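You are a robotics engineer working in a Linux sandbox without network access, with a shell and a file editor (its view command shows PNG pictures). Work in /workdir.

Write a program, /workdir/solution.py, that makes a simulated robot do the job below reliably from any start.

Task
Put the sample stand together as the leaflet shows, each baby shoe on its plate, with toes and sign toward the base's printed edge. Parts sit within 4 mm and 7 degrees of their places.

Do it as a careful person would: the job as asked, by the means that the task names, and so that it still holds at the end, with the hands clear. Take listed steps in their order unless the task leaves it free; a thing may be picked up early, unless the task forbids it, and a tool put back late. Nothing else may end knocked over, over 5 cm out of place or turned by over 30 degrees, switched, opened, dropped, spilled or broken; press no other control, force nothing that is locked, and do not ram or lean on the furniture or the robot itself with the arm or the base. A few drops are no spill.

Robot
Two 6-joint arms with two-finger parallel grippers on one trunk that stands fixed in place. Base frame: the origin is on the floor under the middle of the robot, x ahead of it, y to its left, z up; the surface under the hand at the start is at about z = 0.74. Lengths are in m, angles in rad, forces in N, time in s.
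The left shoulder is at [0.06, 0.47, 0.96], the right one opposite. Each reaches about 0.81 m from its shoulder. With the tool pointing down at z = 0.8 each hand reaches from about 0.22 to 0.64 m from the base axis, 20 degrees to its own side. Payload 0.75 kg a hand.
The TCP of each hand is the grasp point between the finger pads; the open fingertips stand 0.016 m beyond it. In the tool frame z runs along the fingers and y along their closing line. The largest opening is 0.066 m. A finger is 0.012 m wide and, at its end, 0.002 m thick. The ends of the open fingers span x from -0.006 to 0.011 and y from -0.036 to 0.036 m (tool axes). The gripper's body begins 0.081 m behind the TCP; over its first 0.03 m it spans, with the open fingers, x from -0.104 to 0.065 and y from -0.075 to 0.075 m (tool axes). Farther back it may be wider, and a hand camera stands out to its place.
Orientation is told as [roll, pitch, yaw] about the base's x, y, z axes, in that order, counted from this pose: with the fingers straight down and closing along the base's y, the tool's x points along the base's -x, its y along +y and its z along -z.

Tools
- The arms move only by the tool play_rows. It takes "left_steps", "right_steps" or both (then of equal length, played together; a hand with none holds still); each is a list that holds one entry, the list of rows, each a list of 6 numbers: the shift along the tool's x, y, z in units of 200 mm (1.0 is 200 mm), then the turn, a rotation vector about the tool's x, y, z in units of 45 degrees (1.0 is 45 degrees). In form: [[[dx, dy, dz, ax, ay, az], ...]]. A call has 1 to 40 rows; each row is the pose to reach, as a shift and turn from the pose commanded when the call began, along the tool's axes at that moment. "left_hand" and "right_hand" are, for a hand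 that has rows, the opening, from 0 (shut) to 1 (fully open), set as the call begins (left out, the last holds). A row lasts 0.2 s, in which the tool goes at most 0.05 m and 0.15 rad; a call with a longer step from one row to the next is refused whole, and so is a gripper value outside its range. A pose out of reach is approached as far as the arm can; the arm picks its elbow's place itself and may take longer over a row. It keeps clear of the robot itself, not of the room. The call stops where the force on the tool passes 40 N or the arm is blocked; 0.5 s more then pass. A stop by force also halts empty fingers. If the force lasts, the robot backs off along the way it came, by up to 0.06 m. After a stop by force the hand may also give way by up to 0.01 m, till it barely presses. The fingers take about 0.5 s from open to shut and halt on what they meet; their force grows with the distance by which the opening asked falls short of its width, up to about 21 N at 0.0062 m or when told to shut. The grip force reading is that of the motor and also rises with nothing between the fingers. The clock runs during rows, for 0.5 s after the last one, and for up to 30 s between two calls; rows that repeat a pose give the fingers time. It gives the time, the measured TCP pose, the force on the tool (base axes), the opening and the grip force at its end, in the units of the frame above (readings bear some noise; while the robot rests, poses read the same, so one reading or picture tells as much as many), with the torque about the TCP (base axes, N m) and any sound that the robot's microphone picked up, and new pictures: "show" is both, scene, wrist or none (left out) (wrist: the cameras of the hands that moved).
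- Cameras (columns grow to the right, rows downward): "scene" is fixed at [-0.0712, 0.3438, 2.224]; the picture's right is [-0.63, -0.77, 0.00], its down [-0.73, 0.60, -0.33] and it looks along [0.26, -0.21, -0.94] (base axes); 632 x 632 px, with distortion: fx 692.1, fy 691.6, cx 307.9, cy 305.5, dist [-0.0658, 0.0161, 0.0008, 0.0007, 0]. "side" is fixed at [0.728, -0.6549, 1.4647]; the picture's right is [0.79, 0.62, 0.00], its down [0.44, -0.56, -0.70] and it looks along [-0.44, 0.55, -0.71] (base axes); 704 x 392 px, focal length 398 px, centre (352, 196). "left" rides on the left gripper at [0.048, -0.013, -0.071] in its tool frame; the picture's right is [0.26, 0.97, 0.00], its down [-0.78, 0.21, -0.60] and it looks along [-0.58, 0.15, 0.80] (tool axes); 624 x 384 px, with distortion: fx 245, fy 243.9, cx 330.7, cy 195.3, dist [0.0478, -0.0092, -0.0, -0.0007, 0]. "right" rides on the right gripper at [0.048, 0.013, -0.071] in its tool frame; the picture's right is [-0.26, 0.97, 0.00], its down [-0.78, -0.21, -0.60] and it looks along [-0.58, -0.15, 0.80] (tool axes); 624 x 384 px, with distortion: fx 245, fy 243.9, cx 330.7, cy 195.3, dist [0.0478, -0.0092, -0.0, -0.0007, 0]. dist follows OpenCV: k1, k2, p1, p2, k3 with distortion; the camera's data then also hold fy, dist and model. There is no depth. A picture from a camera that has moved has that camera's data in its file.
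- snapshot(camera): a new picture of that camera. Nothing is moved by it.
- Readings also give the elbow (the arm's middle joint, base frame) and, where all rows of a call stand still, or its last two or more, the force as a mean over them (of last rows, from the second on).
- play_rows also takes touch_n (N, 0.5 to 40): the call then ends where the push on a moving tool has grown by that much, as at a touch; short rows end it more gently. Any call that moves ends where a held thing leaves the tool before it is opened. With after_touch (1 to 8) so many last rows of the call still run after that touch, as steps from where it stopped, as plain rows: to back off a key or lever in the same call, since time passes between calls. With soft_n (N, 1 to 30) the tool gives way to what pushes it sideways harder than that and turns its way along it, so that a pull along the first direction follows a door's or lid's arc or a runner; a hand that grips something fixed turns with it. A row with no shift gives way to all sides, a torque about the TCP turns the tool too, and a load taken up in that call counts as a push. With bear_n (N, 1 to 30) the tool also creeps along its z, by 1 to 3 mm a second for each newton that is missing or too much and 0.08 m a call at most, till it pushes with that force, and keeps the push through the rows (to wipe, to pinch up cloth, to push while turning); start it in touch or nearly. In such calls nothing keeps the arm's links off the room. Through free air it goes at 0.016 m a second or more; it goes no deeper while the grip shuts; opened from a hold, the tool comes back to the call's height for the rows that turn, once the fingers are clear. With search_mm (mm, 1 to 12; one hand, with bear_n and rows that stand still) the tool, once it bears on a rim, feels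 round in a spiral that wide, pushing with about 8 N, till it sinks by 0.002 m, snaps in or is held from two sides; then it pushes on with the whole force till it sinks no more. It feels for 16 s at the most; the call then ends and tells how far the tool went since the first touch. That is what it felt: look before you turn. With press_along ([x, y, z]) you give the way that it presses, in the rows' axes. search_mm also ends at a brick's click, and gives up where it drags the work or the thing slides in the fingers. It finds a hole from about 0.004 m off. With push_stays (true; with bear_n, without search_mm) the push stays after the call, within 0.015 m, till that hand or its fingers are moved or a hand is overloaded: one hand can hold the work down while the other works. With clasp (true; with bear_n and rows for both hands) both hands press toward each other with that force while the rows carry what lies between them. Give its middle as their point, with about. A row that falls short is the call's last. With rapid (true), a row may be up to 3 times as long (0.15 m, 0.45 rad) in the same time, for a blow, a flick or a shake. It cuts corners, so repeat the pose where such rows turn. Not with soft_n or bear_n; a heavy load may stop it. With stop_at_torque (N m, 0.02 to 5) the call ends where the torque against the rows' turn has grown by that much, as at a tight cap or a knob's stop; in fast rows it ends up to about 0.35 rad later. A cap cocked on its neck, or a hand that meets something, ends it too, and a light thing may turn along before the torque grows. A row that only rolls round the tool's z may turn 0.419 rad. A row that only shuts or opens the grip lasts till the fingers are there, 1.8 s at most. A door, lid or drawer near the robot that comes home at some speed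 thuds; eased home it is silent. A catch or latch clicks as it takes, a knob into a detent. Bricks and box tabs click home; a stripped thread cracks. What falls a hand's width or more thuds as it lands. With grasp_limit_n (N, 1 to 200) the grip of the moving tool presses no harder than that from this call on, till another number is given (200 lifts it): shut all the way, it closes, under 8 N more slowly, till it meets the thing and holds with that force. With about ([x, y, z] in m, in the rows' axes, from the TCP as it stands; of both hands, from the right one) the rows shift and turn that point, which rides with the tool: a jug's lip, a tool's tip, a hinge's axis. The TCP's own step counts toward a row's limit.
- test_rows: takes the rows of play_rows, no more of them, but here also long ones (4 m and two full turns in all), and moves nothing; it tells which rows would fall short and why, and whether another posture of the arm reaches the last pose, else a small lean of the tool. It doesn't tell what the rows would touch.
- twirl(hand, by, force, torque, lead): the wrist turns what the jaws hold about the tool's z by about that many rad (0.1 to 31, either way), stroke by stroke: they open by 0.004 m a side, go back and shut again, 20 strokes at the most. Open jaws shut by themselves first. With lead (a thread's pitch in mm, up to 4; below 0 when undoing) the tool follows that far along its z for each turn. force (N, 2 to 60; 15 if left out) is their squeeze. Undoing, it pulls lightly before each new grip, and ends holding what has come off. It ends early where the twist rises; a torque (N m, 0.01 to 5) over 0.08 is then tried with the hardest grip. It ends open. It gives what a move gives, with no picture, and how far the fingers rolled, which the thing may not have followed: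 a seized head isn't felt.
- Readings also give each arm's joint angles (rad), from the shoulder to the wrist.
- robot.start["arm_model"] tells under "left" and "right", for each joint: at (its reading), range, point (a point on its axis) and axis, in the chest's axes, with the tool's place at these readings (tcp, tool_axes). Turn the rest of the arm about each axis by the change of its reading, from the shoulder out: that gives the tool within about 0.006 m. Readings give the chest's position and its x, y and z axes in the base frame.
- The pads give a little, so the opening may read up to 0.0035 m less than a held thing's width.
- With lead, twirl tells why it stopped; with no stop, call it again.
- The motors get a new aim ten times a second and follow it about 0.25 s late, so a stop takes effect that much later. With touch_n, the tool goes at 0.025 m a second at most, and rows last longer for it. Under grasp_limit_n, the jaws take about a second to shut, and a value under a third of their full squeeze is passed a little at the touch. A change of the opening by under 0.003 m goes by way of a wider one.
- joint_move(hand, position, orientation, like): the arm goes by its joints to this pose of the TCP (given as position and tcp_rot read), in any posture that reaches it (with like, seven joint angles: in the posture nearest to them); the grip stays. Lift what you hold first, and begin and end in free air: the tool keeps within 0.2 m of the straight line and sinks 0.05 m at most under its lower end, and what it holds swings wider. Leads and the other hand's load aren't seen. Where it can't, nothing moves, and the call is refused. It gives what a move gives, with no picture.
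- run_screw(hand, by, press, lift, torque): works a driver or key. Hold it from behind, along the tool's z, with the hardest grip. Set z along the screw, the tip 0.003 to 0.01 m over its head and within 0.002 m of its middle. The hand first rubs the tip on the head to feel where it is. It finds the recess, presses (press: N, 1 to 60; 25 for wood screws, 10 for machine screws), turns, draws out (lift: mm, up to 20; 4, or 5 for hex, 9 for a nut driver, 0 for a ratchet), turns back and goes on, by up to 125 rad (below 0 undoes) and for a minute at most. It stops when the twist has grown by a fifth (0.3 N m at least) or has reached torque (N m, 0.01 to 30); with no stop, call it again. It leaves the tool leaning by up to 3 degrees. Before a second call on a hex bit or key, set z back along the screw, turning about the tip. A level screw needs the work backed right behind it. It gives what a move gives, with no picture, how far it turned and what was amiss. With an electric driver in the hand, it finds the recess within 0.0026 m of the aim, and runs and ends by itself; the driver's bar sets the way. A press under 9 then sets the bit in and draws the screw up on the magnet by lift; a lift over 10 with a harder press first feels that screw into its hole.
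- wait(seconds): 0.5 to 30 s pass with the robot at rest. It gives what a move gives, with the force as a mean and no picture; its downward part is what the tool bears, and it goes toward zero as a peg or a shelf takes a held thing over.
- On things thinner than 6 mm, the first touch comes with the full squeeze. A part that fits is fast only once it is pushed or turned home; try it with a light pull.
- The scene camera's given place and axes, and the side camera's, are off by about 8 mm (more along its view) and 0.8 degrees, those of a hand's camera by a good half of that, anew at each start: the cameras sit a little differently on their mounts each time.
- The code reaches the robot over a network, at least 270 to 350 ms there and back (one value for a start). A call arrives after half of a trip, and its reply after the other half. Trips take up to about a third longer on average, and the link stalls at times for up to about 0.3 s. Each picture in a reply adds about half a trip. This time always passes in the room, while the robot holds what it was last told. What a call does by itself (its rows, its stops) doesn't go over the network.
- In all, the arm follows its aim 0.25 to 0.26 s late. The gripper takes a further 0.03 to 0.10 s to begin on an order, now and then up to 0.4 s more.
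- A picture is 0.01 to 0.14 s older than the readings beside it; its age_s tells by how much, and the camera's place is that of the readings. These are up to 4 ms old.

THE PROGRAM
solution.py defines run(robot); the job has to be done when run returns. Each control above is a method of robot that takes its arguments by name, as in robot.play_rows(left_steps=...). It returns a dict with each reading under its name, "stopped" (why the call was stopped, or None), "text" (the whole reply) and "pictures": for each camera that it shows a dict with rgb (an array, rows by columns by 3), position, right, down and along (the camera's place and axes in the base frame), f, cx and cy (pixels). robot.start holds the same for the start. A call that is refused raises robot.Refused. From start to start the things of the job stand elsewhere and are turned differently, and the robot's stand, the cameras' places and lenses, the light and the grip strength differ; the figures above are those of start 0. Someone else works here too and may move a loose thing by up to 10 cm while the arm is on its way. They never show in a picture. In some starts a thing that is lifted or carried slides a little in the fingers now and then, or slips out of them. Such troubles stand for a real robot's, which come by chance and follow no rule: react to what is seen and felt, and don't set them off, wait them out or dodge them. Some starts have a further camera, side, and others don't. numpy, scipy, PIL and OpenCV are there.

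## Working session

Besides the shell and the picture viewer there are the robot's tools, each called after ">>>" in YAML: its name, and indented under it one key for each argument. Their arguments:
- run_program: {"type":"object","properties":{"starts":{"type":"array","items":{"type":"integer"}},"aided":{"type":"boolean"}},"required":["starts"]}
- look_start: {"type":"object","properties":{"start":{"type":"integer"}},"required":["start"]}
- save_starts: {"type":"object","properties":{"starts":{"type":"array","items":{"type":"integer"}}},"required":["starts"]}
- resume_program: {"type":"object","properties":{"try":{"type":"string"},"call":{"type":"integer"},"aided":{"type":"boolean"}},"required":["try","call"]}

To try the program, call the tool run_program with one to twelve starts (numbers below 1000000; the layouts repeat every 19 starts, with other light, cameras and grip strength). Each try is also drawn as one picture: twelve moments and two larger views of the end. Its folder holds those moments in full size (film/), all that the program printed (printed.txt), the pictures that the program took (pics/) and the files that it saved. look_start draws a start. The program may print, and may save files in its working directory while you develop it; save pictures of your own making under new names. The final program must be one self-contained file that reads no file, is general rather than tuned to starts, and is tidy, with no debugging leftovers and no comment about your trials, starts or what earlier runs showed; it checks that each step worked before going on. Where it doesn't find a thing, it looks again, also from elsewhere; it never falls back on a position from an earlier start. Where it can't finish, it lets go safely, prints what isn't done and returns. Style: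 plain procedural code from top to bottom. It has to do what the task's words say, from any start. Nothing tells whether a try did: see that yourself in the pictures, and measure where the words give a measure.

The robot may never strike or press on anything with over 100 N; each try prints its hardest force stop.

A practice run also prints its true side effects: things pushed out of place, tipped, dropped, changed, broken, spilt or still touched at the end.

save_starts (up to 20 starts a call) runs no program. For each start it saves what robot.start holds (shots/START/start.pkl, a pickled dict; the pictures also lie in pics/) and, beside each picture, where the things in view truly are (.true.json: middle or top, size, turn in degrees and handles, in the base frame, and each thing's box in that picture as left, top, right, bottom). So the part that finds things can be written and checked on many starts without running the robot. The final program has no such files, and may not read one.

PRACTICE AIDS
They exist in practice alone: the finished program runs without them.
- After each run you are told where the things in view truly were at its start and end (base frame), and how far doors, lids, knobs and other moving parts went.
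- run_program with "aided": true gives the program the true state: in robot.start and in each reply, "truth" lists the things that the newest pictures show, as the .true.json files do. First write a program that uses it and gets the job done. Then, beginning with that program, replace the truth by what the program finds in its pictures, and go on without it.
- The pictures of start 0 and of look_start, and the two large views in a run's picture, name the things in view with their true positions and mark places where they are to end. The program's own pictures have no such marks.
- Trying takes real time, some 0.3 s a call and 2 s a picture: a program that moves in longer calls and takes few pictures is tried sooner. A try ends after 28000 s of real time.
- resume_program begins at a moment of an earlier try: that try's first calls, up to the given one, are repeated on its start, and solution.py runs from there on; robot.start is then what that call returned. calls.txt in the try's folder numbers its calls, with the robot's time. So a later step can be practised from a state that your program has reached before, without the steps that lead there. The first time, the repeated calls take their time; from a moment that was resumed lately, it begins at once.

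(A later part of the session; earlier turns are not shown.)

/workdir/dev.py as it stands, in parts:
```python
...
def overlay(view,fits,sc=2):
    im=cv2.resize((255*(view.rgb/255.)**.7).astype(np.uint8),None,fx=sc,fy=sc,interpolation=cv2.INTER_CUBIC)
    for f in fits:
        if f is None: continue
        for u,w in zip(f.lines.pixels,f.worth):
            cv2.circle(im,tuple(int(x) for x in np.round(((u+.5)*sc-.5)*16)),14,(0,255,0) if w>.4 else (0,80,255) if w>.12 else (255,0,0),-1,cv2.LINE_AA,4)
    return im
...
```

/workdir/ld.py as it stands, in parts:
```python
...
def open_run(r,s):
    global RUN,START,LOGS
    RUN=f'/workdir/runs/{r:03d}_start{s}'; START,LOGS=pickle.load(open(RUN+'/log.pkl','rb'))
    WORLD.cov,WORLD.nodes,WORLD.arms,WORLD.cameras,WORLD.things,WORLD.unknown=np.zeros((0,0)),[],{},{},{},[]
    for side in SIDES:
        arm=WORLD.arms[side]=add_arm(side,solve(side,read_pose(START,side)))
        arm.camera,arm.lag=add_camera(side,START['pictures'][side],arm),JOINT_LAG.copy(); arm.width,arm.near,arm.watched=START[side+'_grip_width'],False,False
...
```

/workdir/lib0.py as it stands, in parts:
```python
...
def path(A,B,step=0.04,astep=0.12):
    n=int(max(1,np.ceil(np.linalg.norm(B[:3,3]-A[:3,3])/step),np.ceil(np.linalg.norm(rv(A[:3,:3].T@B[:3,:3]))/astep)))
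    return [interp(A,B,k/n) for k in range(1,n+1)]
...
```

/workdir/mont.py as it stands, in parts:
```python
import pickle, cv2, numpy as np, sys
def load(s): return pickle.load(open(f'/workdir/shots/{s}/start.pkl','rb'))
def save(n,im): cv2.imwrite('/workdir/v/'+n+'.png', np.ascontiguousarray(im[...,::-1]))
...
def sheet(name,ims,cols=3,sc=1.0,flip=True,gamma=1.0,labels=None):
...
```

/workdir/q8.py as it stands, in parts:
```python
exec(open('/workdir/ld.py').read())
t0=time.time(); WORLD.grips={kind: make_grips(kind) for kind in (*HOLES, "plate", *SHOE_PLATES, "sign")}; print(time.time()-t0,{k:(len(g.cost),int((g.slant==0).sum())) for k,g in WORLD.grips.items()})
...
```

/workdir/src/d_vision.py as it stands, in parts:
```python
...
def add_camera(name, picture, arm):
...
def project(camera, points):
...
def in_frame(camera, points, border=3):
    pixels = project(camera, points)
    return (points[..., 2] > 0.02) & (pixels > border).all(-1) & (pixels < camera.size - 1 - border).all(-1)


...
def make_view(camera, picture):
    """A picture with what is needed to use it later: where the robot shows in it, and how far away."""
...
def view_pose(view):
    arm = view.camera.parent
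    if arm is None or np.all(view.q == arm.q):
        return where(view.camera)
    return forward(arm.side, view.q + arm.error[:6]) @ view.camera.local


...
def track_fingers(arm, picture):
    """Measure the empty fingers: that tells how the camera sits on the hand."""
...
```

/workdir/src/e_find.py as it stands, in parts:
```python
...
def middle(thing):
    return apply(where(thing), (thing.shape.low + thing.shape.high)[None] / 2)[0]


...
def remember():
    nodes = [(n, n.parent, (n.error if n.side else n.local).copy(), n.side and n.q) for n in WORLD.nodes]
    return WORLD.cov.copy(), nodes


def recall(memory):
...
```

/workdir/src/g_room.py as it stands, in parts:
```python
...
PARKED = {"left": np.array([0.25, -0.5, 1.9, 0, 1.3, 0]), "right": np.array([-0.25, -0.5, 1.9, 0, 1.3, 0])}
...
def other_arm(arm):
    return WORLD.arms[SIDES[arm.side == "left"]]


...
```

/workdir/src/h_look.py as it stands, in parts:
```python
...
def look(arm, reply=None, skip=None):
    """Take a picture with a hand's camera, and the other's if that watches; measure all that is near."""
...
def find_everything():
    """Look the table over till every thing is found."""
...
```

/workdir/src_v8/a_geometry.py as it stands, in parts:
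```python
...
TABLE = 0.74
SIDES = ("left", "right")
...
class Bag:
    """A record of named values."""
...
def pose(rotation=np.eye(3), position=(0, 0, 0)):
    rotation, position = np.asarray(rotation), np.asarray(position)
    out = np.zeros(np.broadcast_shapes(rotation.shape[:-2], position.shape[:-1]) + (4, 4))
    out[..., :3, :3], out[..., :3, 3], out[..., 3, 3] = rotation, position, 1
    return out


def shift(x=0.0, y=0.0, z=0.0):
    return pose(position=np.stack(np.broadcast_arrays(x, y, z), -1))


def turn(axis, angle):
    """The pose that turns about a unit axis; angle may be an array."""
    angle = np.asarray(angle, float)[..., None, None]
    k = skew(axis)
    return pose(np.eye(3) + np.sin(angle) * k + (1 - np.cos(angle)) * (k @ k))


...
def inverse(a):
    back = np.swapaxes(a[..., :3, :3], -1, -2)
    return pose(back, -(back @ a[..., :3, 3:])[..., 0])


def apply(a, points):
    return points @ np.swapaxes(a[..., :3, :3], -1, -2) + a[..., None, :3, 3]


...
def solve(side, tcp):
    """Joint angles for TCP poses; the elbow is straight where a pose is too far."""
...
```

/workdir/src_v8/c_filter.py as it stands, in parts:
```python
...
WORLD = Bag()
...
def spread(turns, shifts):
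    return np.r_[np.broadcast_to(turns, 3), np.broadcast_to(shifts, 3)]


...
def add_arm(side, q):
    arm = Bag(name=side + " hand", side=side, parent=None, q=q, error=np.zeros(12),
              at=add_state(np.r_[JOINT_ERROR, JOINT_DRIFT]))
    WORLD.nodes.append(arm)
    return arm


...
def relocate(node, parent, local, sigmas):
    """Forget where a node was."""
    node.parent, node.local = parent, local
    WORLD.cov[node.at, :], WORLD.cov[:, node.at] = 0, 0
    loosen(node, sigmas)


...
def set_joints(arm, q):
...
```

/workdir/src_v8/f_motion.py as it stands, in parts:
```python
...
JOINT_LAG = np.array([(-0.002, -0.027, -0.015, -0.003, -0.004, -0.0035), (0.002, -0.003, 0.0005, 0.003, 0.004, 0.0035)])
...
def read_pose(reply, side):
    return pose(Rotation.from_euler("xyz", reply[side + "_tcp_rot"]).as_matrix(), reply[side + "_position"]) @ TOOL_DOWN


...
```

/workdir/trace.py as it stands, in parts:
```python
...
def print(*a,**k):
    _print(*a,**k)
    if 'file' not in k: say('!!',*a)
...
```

```bash
cd /workdir && cat > y1.py <<'EOF'
import glob,json,cv2,numpy as np
from mont import sheet
P=np.array([0.271,-0.04,0.773]); ims=[];lab=[]
for f in sorted(glob.glob('runs/028_start205/pics/*_*.json')):
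    if 'scene' in f or 'side' in f: continue
    d=json.load(open(f)); 
    R=np.c_[d['right'],d['down'],d['along']]; p=(P-np.array(d['position']))@R
    if p[2]<0.02: continue
    u=p[:2]/p[2]*d['f']+(d['cx'],d['cy'])
    if 0<u[0]<624 and 0<u[1]<384:
        im=cv2.imread(f[:-5]+'.png')[...,::-1].copy(); cv2.circle(im,tuple(map(int,u)),40,(255,0,0),1)
        ims.append(im); lab.append(f.split('/')[-1][:-5]+' %.2f'%np.linalg.norm(p))
print(lab)
sheet('y1',ims,3,0.9,False,labels=lab)
EOF
python3 y1.py
```

```text
['000_right 0.38', '016_left 0.36', '020_left 0.34', '024_right 0.47', '026_right 0.49', '031_right 0.43', '032_right 0.64', '036_left 0.42', '041_right 0.33', '042_right 0.34', '046_left 0.65', '049_left 0.31', '052_right 0.60', '061_left 0.40', '065_right 0.60', '067_right 0.46', '074_left 0.47', '076_left 0.96', '079_right 0.50', '080_right 0.51', '082_right 0.57']
```

View /workdir/v/y1.png

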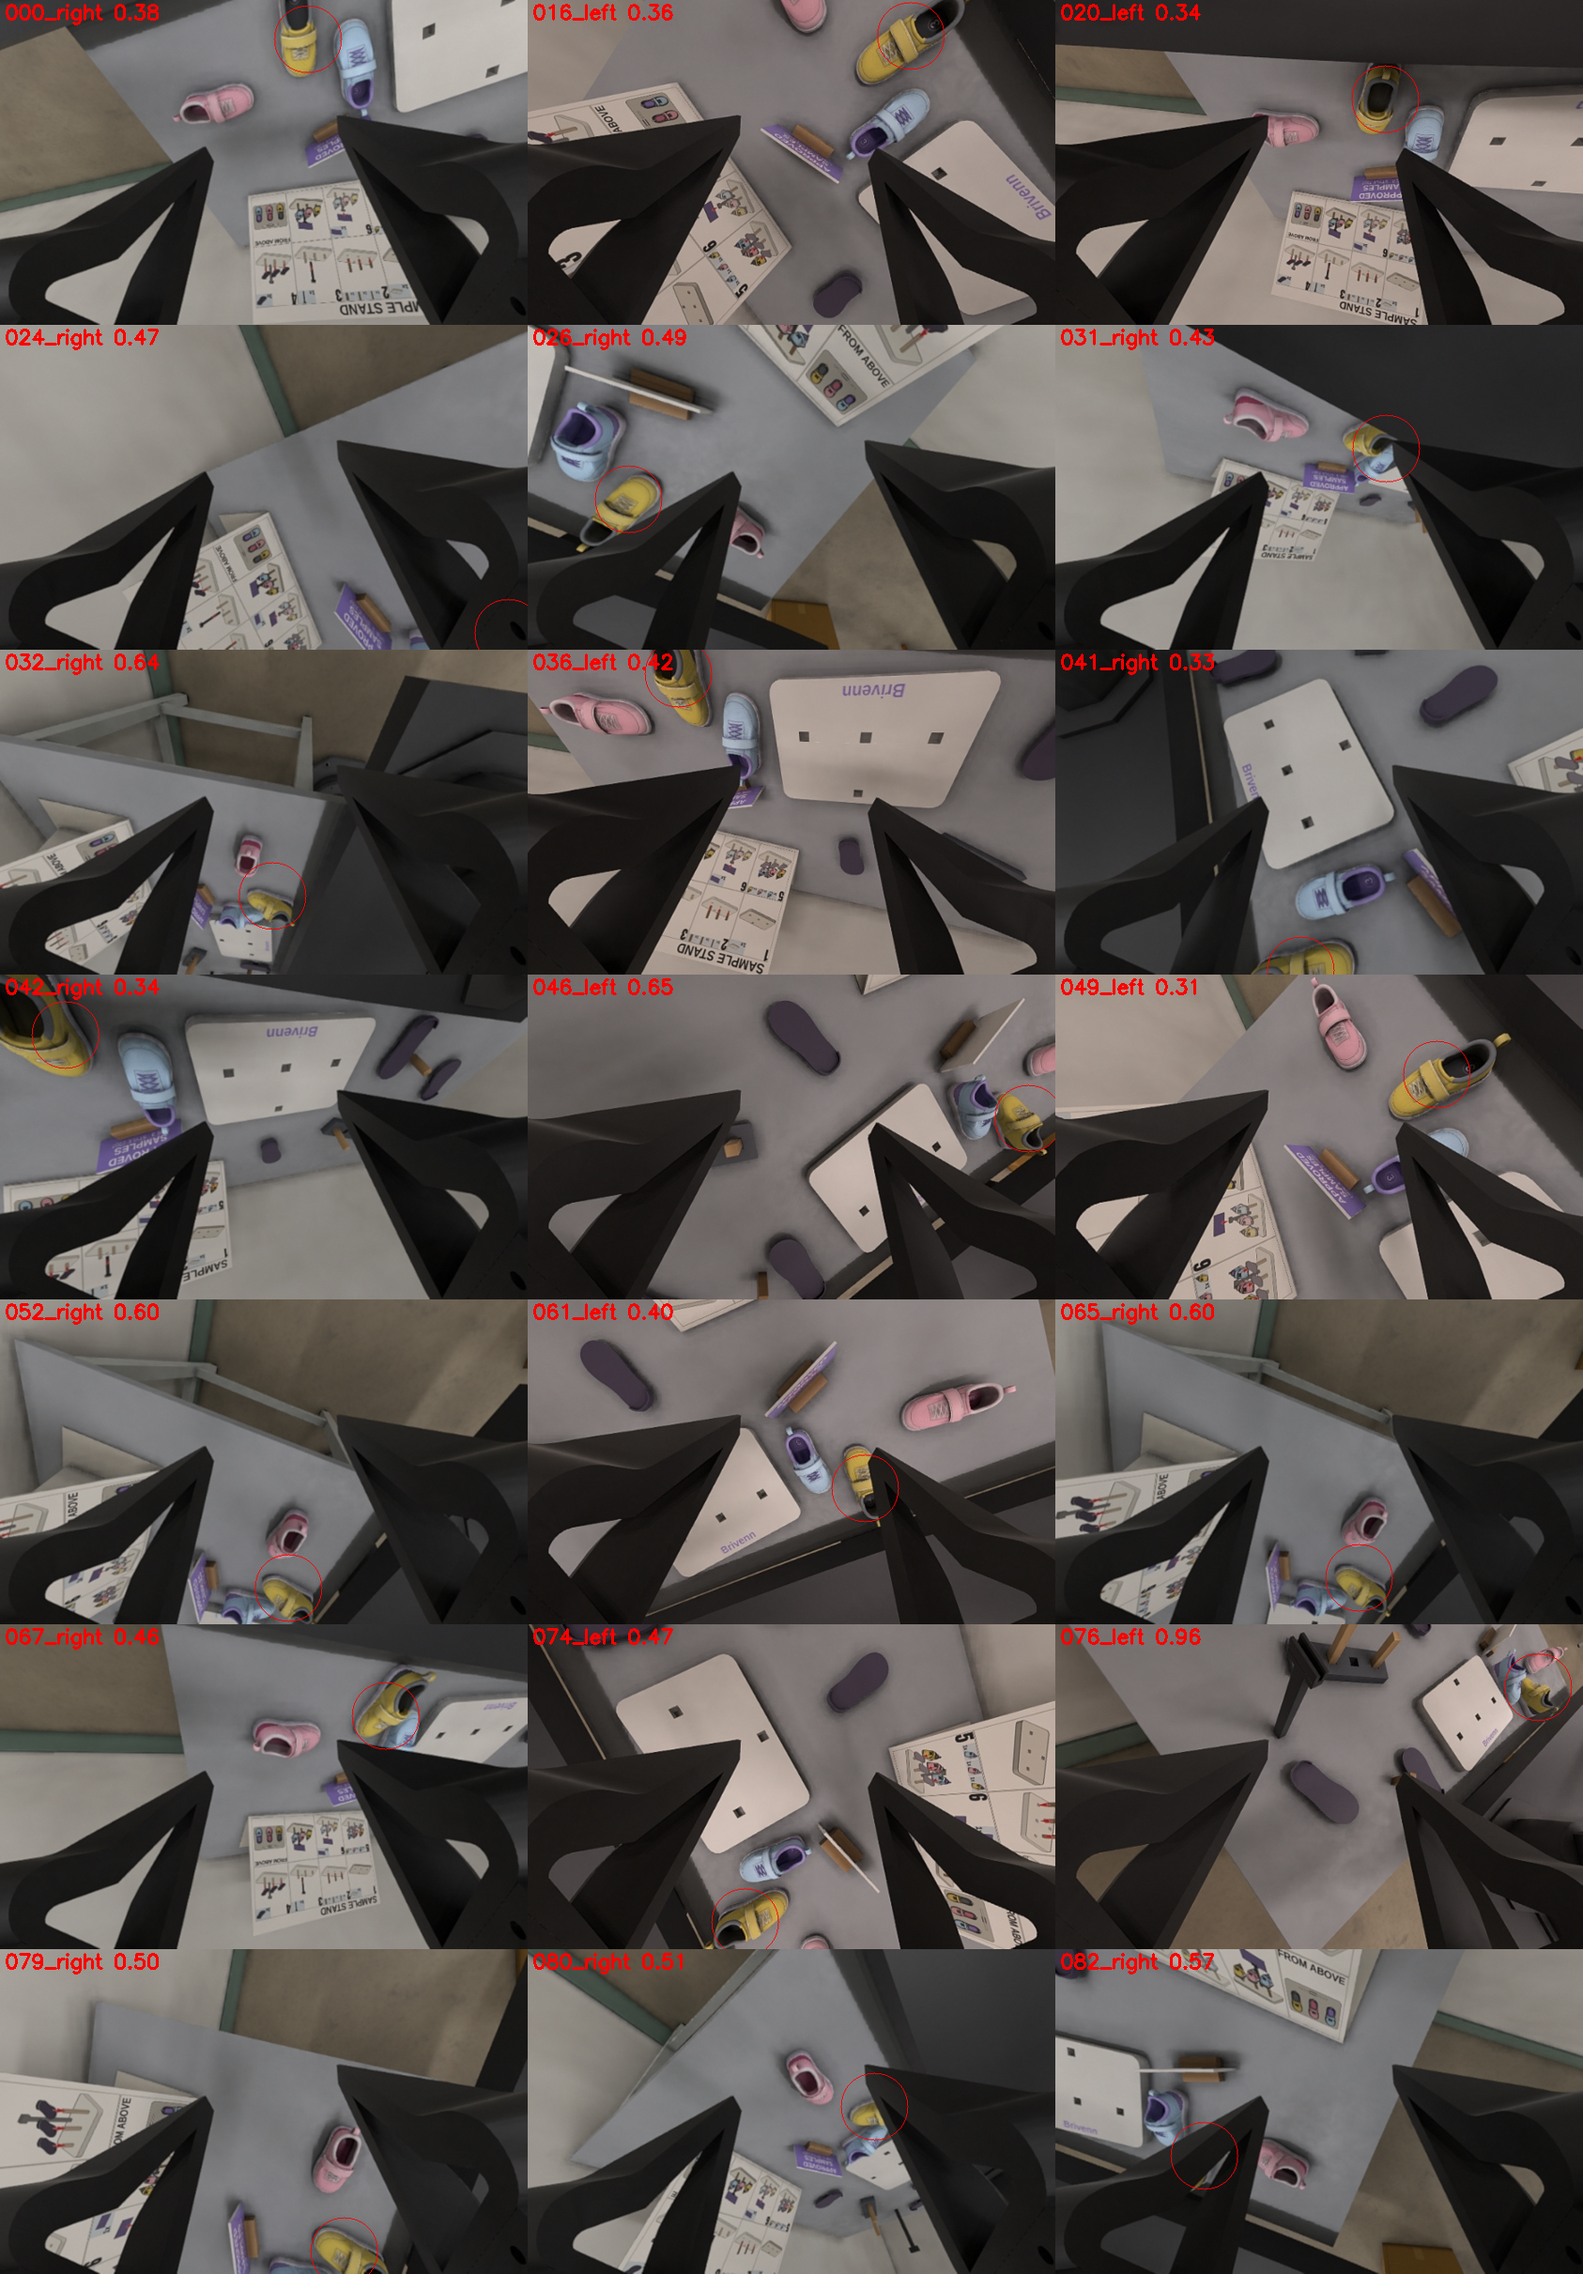

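```bash
cd /workdir && sed -n 60,200p trace.py; cat fin.py | head -60
```

```text
    say(o)
    for v,s in zip(views[::-1],('','w')):
        cv2.imwrite(f'o{len(WORLD.log):03d}{s}.jpg',overlay(v,[f[1] for (c,n),f in FITS.items() if c==v.camera.name])[::-1,::-1,::-1])
ALL=[list(s) for s in STEPS]
_rem,_rec,_conf=remember,recall,confirm
def remember(): return (*_rem(),dict(FITS))
def recall(m): _rec(m); FITS.clear(); FITS.update(m[2])
def confirm(arm,thing,reply=None):
    was=thing.local
    try: _conf(arm,thing,reply)
    finally:
        m=to_twist(inverse(was)@thing.local)*U; after_look(WORLD.last_views,'conf'+(f' MOVED{m}' if np.abs(m).max()>5 else ''))
_look,_hold,_glide,_find=look,check_hold,glide,find_everything
def look(arm,reply=None,skip=None):
    FITS.clear(); dump('look'); v=_look(arm,reply,skip); WORLD.last_views=v
    if skip is None: after_look(v,'look')
    return v
def check_hold(arm,part,reply=None):
    was=part.local; _hold(arm,part,reply); m=to_twist(inverse(was)@part.local)*U
    after_look(WORLD.last_views,'hold'+(f' MOVED{m}' if np.abs(m).max()>1.5 else ''))
def glide(arm,goals,*a,**k):
    r=_glide(arm,goals,*a,**k); t=getattr(WORLD,'focus',None)
    if k.get('free') is False and t and holder_of(t): say(f'    #{len(WORLD.log)} at',offset_from_seat(t)*U,'miss',(goals[-1][:3,3]-where(arm)[:3,3])*1e3)
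    return r
def find_everything():
    try: _find()
    finally:
        o=''
        for th in WORLD.things.values():
            e=truth_of(th,WORLD.truth.values()) if th.known else None
            o+=f"{th.name} "+(f"{getattr(th,'support',0):.2f} " if th.known else 'MISSING ')+(f"{np.linalg.norm(e[0]):.0f}/{e[1]:.0f}; " if e else '; ')
        say(f'#{len(WORLD.log)} FOUND',o)
def run(robot):
    t0=time.time(); robot=tap(robot)
    try: _run(robot)
    except Exception: say('!!',traceback.format_exc()); _print(traceback.format_exc()[-400:])
    finally:
        say('real',round(time.time()-t0),'cpu',round(time.process_time()),'MB',resource.getrusage(resource.RUSAGE_SELF).ru_maxrss//1024); pickle.dump((robot.start,WORLD.log),open('log.pkl','wb'))
DROPS={} and {19:[('short post','lift'),('pink shoe','hover')],20:[('long post','hover')],21:[('sign post','lift')],22:[('middle plate','hover')],
 23:[('medium post','lift'),('yellow shoe','lift')],25:[('blue shoe','hover')],27:[('high plate','hover'),('short post','hover')],28:[('sign','lift'),('sign post','hover')]}
DROPS=DROPS.get(int(os.getcwd().split('start')[-1]) if 'start' in os.getcwd() else -1,[])
def force_drop(arm,part,stage):
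    if (part.name,stage) in DROPS and holder_of(part) is arm:
        DROPS.remove((part.name,stage)); say('!! FORCED DROP',part.name,stage)
        set_fingers(arm,arm.width+.008); set_fingers(arm,0); check_hold(arm,part)
_pick,_watch=pick,watch
def pick(arm,part,grip): _pick(arm,part,grip); force_drop(arm,part,'lift')
def watch(arm,part,*a): force_drop(arm,part,'hover'); _watch(arm,part,*a)

ME=int(os.getcwd().split('start')[-1]) if 'start' in os.getcwd() else -1
DRAG,STEEP=(80,84,60,64),(57,74,84)
if ME in DRAG:
    _ws=worst_seat
    def worst_seat(m): return _ws(m)+20-400*np.linalg.norm(m[:3,3])
if ME in STEEP:
    _mg=make_grips
    def make_grips(kind):
        g=_mg(kind)
        if kind=='sign': g.slant=np.where(g.cost>=4,.01,np.where(g.slant>0,20,0)); g.cost=np.where(g.cost>=4,g.cost-4,g.cost+3*(g.slant==0))
        return g
_bm=base_move
def base_move(arm,post):
    m=_bm(arm,post); say('!! base move',None if m is None else m[:2,3]*1e3,where(WORLD.things['base'])[:2,3]*1e3) if m is not None or ME in DRAG else 0; return m
import pickle,sys,glob,numpy as np
np.set_printoptions(precision=1,suppress=True,linewidth=170)
run=glob.glob(f'/workdir/runs/{sys.argv[1]}*')[0]
start,log=pickle.load(open(run+'/log.pkl','rb'))
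H={'short post':(-100,-25),'medium post':(0,-25),'long post':(100,-25),'sign post':(0,82)}
T={}
for k in map(int,sys.argv[2:]):
    T={}
    for n,a,r in log[max(0,k-3):k]:
        if r.get('truth'):
            names={t['name'] for t in r['truth']}
            T={q:v for q,v in T.items() if v['name'] not in names}
            for i,t in enumerate(r['truth']):
                if 'size' in t: T[t['name'],i]=t
    B=[t for n,a,r in log[:k] for t in r.get('truth',[]) if t['name']=='stand base'][-1]
    y=np.radians(B['yaw']); R=np.array([[np.cos(y),np.sin(y),0],[-np.sin(y),np.cos(y),0],[0,0,1]])
    print('call',k,B['centre'],B['yaw'])
    for t in T.values():
        p=R@(np.array(t['centre'])-B['centre'])*1e3+(0,0,12)
        if np.abs(p[:2]).max()<160: print('  ',t['name'],p,'yaw',round((t['yaw']-B['yaw']+180)%360-180,1),'tilt',t.get('tilt'),t['size'])
```

>>> save_starts:
  starts: [205]

```text
shots/205: start.pkl, pics/000_scene.true.json, pics/000_right.true.json, pics/000_left.true.json, pics/000_side.true.json
```

```bash
cd /workdir && cat > rp.py <<'EOF'
"""replay the survey of an unaided run from its pics"""
exec(open('/workdir/ld.py').read())
import json
def replay(r,s):
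    global PICS,RUN
    RUN=f'/workdir/runs/{r:03d}_start{s}'; st=pickle.load(open(f'/workdir/shots/{s}/start.pkl','rb'))
    PICS=[]
    for f in sorted(glob.glob(RUN+'/pics/*.json')):
        n=os.path.basename(f)[:-5]
        if n.startswith('000'): continue
        d=json.load(open(f)); d['rgb']=np.ascontiguousarray(cv2.imread(f[:-5]+'.png')[...,::-1]); d['n']=n; PICS.append(d)
    WORLD.cov,WORLD.nodes,WORLD.arms,WORLD.cameras,WORLD.things,WORLD.unknown=np.zeros((0,0)),[],{},{},{},[]
    WORLD.robot=Bag(start=st)
    for side in SIDES:
        arm=WORLD.arms[side]=add_arm(side,solve(side,read_pose(st,side)))
        arm.camera,arm.lag=add_camera(side,st['pictures'][side],arm),JOINT_LAG.copy(); arm.width,arm.near,arm.watched=.0659,False,False
        arm.nominal=arm.camera.local.copy()
    for side,arm in WORLD.arms.items():
        good=0
        for k,o in enumerate((.035,.0659)*3):
            p=nxt(arm); arm.width=o; good+=track_fingers(arm,p)
            if good>=2 and k%2: break
        park(arm)
def nxt(arm):
    p=PICS.pop(0); assert p['n'].endswith(arm.side),(p['n'],arm.side)
    a,_,b=np.linalg.svd(np.c_[p['right'],p['down'],p['along']])
    set_joints(arm,solve(arm.side,pose(a@b,p['position'])@inverse(arm.nominal))); return p
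def park(arm): set_joints(arm,PARKED[arm.side]+0.)
def make_way(arm): park(other_arm(arm))
def look_at(arm,*a,**k):
    p=nxt(arm); v=look(arm,{'pictures':{arm.side:p}}); v[0].n=p['n']; return v
def scene_view():
    p=PICS.pop(0); assert 'scene' in p['n']; return make_view(WORLD.cameras['scene'],p)
EOF
cat > y2.py <<'EOF'
exec(open('/workdir/rp.py').read())
replay(28,205)
_loc,_ti,_lp=locate,track_in,likely_places; ON=[0]
def locate(thing,views,*a,**k):
    ON[0]='shoe' in thing.name; r=_loc(thing,views,*a,**k); ON[0]=0
    print(thing.name,len(views),r,middle(thing)*1e3 if r else '',[c.white for c in WORLD.cameras.values()] if 'shoe' in thing.name else ''); return r
def likely_places(*a):
    r=_lp(*a)
    if ON[0]: print('   places',[(round(float(s),2),p[:2,3]*1e3,round(np.degrees(np.arctan2(p[1,0],p[0,0])))) for s,p,_ in r])
    return r
def track_in(views,thing):
    r=_ti(views,thing)
    if ON[0]: print('     ',[v.n for v in views],round(r,2),middle(thing)*1e3)
    return r
try: find_everything()
except Exception as e: print(repr(e))
EOF
sleep 20; ls shots/205 && time python3 y2.py
```

```text
pics
start.pkl
base 10 True [337.2 255.1 752. ] 
sign 14 True [480.4   2.7 781. ] 
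   places [(0.37, array([273.5, -40.5]), 90), (0.31, array([305.5, -44.5]), -120), (0.21, array([337.5, -40.5]), -90)]
      ['020_left', '016_left', '031_right'] 0.12 [278.  -40.5 773.9]
      ['020_left', '016_left', '031_right'] 0.39 [272.2 -39.9 773.8]
      ['020_left', '016_left', '036_left'] 0.07 [301.6 -42.3 773.9]
      ['020_left', '016_left', '036_left'] 0.06 [309.4 -46.8 773.9]
      ['016_left', '020_left', '036_left'] 0.06 [333.  -40.5 773.9]
      ['016_left', '020_left', '036_left'] 0.06 [342.  -40.5 773.9]
yellow shoe 14 False  [array([182., 167., 158.]), array([168.5, 164. , 159. ]), array([178., 172., 166.])]
   places [(0.38, array([ 345.5, -204.5]), 0), (0.29, array([ 353.5, -172.5]), -10), (0.26, array([ 345.5, -236.5]), 170)]
      ['031_right', '032_right', '036_left'] 0.58 [ 350.  -213.4  773.8]
      ['031_right', '032_right', '036_left'] 0.12 [ 345.5 -200.   773.9]
      ['031_right', '032_right', '036_left'] 0.08 [ 352.7 -176.9  773.9]
      ['031_right', '032_right', '036_left'] 0.07 [ 354.3 -168.1  773.9]
      ['031_right', '032_right', '036_left'] 0.1 [ 346.3 -232.1  773.9]
      ['031_right', '032_right', '036_left'] 0.14 [ 344.7 -240.9  773.9]
pink shoe 14 True [ 350.  -213.4  773.8] [array([182., 167., 158.]), array([168.5, 164. , 159. ]), array([178., 172., 166.])]
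   places [(0.43, array([345.5,  43.5]), -90), (0.36, array([309.5,  43.5]), 90), (0.26, array([ 349.5, -208.5]), 0)]
      ['041_right', '042_right', '026_right'] 0.11 [341.   43.5 773.9]
      ['041_right', '042_right', '026_right'] 0.59 [352.2  45.8 773.8]
      ['041_right', '042_right', '026_right'] 0.08 [314.   43.5 773.9]
      ['041_right', '042_right', '026_right'] 0.08 [305.   43.5 773.9]
      ['031_right', '032_right', '036_left'] 0.36 [ 348.9 -212.9  773.9]
      ['031_right', '032_right', '036_left'] 0.06 [ 349.5 -204.   773.9]
blue shoe 14 True [352.2  45.8 773.8] [array([182., 167., 158.]), array([168.5, 164. , 159. ]), array([178., 172., 166.])]
low plate 14 True [626.1 300.7 752.5] 
middle plate 14 True [354.6 733.4 752.5] 
high plate 14 True [274.7 515.8 752.5] 
sign post 14 True [487.3 743.9 831. ] 
rack 14 True [558.1 559.8 750.1] 
long post 14 True [569.  582.2 797.4] 
medium post 14 True [534.  489.3 785.1] 
short post 14 True [297.2 578.7 766.9] 
   places [(0.38, array([277.5, -40.5]), 90), (0.32, array([309.5, -40.5]), -90), (0.25, array([ 349.5, -208.5]), 0)]
      ['049_left', '020_left', '031_right'] 0.12 [282.  -40.5 773.9]
      ['049_left', '020_left', '031_right'] 0.4 [273.  -41.  773.7]
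      ['020_left', '016_left', '031_right'] 0.08 [305.  -40.5 773.9]
      ['020_left', '016_left', '031_right'] 0.09 [314.  -40.5 773.9]
      ['054_right', '049_left', '031_right'] 0.3 [ 348.8 -215.6  773.8]
      ['054_right', '049_left', '031_right'] 0.05 [ 349.5 -204.   773.9]
yellow shoe 20 False  [array([184., 169., 160.]), array([168.5, 164. , 159. ]), array([178., 172., 166.])]
   places [(0.39, array([277.5, -40.5]), 90), (0.32, array([309.5, -40.5]), -90), (0.25, array([ 349.5, -208.5]), 0)]
      ['049_left', '020_left', '031_right'] 0.12 [282.  -40.5 773.9]
      ['049_left', '020_left', '031_right'] 0.4 [272.9 -40.9 773.7]
      ['020_left', '016_left', '031_right'] 0.07 [305.  -40.5 773.9]
      ['020_left', '016_left', '031_right'] 0.09 [314.  -40.5 773.9]
      ['054_right', '049_left', '031_right'] 0.3 [ 348.6 -215.6  773.8]
      ['054_right', '049_left', '031_right'] 0.06 [ 349.5 -204.   773.9]
yellow shoe 26 False  [array([184.8, 169.5, 160.2]), array([168.5, 164. , 159. ]), array([178., 172., 166.])]
   places [(0.38, array([277.5, -36.5]), 90), (0.31, array([309.5, -40.5]), -90), (0.24, array([ 349.5, -208.5]), 0)]
      ['049_left', '020_left', '031_right'] 0.12 [282.  -36.5 773.9]
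      ['049_left', '020_left', '031_right'] 0.4 [272.9 -40.6 773.7]
      ['020_left', '016_left', '031_right'] 0.07 [305.  -40.5 773.9]
      ['020_left', '016_left', '031_right'] 0.09 [314.  -40.5 773.9]
      ['054_right', '049_left', '031_right'] 0.31 [ 348.9 -215.3  773.8]
      ['054_right', '049_left', '031_right'] 0.06 [ 349.5 -204.   773.9]
yellow shoe 32 False  [array([183.5, 168. , 158.5]), array([168.5, 164. , 159. ]), array([178., 172., 166.])]
Trouble('not found: yellow shoe')
real	0m42.567s
user	0m42.729s
sys	0m0.784s
```

```bash
cd /workdir && cat > y3.py <<'EOF'
exec(open('/workdir/rp.py').read())
replay(28,205)
V=[]; _la=look_at
def look_at(*a,**k):
    v=_la(*a,**k); V.extend(v); return v
try: find_everything()
except Exception as e: print(repr(e))
ims=[];lab=[]
for v in V:
    if v.n not in('020_left','031_right','041_right','061_left','049_left','074_left'): continue
    im=cv2.resize((255*(v.rgb/255.)**.5).astype(np.uint8),None,fx=1.4,fy=1.4); E=inverse(view_pose(v))
    for x,z,c in((.21,.86,(255,0,0)),(.19,.86,(0,255,0)),(.21,.74,(0,0,255)),(.19,.74,(0,255,255)),(.19,.82,(255,255,0))):
        p=apply(E,np.array([(x,y,z) for y in np.arange(-.6,.6,.02)])); p=p[in_frame(v.camera,p)]
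        for u in project(v.camera,p): cv2.circle(im,tuple(int(a) for a in u*1.4),1,c,-1)
    ims.append(im); lab.append(v.n); print(v.n,view_pose(v)[:3,3]*1e3)
sheet('y1',ims,2,1,False,labels=lab)
EOF
python3 y3.py
```

```text
Trouble('not found: yellow shoe')
020_left [  76.7  -41.3 1045.5]
031_right [  13.1 -292.5 1006.2]
041_right [ 384.9   67.  1075.7]
049_left [ 322.5   45.8 1078.7]
061_left [ 411.7    1.2 1149.8]
074_left [ 418.9  195.8 1156. ]
```

View /workdir/v/y1.png

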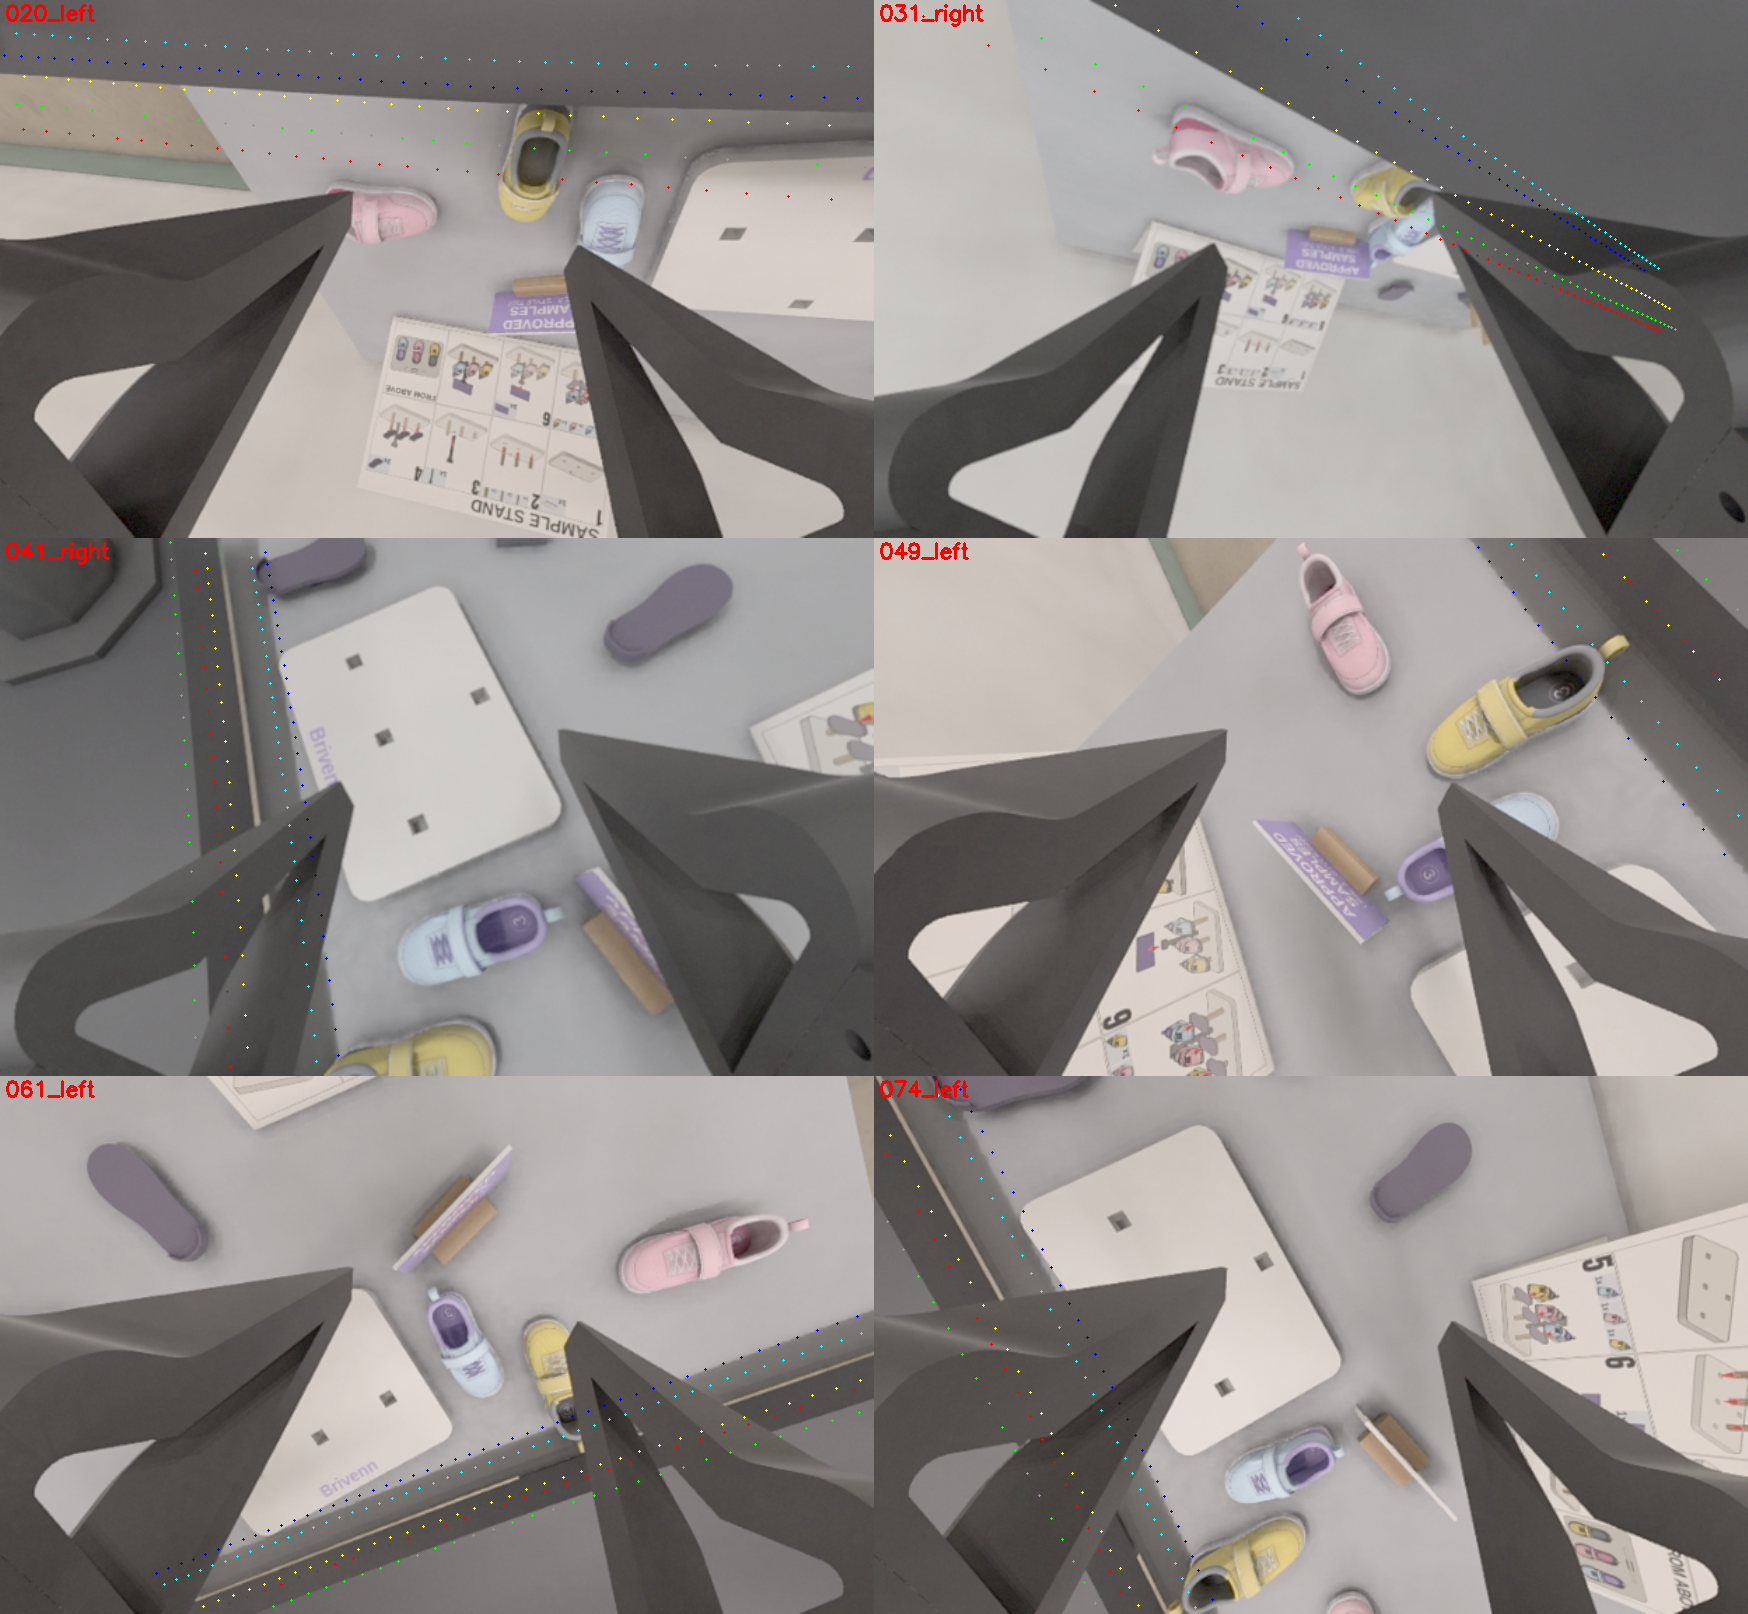

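```bash
cd /workdir && cat > y4.py <<'EOF'
exec(open('/workdir/rp.py').read())
replay(28,205)
V=[]; _la=look_at
def look_at(*a,**k):
    v=_la(*a,**k); V.extend(v); return v
try: find_everything()
except Exception as e: print(repr(e))
ims=[];lab=[]
th=WORLD.things['yellow shoe']
for name in ('yellow shoe','pink shoe','blue shoe'):
  th=WORLD.things[name]
  if not th.known: relocate(th,None,shift(.2735,-.0405,TABLE)@turn(Z,np.radians(-96)),spread((.002,.002,.05),(.004,.004,.0003)))
  m=remember(); o=[]
  for v in V:
    recall(m); th.fit=None; r=track_in([v],th)
    if th.fit is None: continue
    o.append(f'{v.n} {th.fit.support:.2f}/{th.fit.firmness:.2f}/{th.fit.size:.0f}')
    if name[0]=='y' and th.fit.size>20:
        u=th.fit.lines.pixels.mean(0); im=overlay(v,[th.fit],4); im=cv2.getRectSubPix(im,(480,480),tuple(float(a) for a in u*4)); ims.append(im); lab.append(o[-1])
  recall(m); print(name,o)
sheet('y1',ims,4,1,False,labels=lab)
EOF
python3 y4.py
```

```text
Trouble('not found: yellow shoe')
yellow shoe ['016_left 0.52/0.74/81', '018_left 0.53/0.74/15', '020_left 0.54/0.75/84', '026_right 0.71/0.89/41', '031_right 0.32/0.44/56', '032_right 0.54/0.74/43', '036_left 0.53/0.72/76', '037_left 0.54/0.80/25', '041_right 0.54/0.75/51', '042_right 0.67/0.89/110', '046_left 0.64/0.84/54', '049_left 0.55/0.74/105', '052_right 0.63/0.83/48', '054_right 0.70/0.92/22', '055_right 0.72/0.93/31', '058_left 0.54/0.74/13', '061_left 0.45/0.70/28', '065_right 0.61/0.82/50', '067_right 0.55/0.75/85', '068_right 0.69/0.95/18', '074_left 0.57/0.79/71', '076_left 0.54/0.78/34', '079_right 0.63/0.84/51', '080_right 0.57/0.78/14']
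pink shoe ['016_left 0.53/0.84/22', '020_left 0.59/0.86/34', '026_right 0.51/0.81/39', '031_right 0.62/0.87/80', '032_right 0.57/0.85/42', '036_left 0.62/0.88/75', '046_left 0.62/0.86/20', '049_left 0.64/0.89/62', '052_right 0.56/0.79/60', '054_right 0.56/0.79/81', '055_right 0.66/0.92/38', '061_left 0.58/0.80/72', '065_right 0.54/0.80/61', '067_right 0.60/0.84/76', '068_right 0.57/0.83/94', '074_left 0.68/0.91/12', '076_left 0.52/0.80/25', '079_right 0.52/0.78/62', '080_right 0.61/0.86/63', '082_right 0.49/0.84/53']
blue shoe ['012_left 0.57/0.77/84', '016_left 0.51/0.78/65', '018_left 0.53/0.79/29', '020_left 0.63/0.86/31', '024_right 0.73/0.94/5', '026_right 0.62/0.84/109', '031_right 0.39/0.62/31', '032_right 0.38/0.63/40', '036_left 0.56/0.80/62', '037_left 0.55/0.76/86', '041_right 0.61/0.81/79', '042_right 0.60/0.85/73', '046_left 0.51/0.70/68', '049_left 0.69/0.85/40', '052_right 0.44/0.66/48', '058_left 0.55/0.76/74', '061_left 0.52/0.75/56', '065_right 0.44/0.69/52', '067_right 0.41/0.59/24', '074_left 0.55/0.79/70', '076_left 0.49/0.73/38', '079_right 0.48/0.69/31', '080_right 0.37/0.60/38', '082_right 0.57/0.76/56']
```

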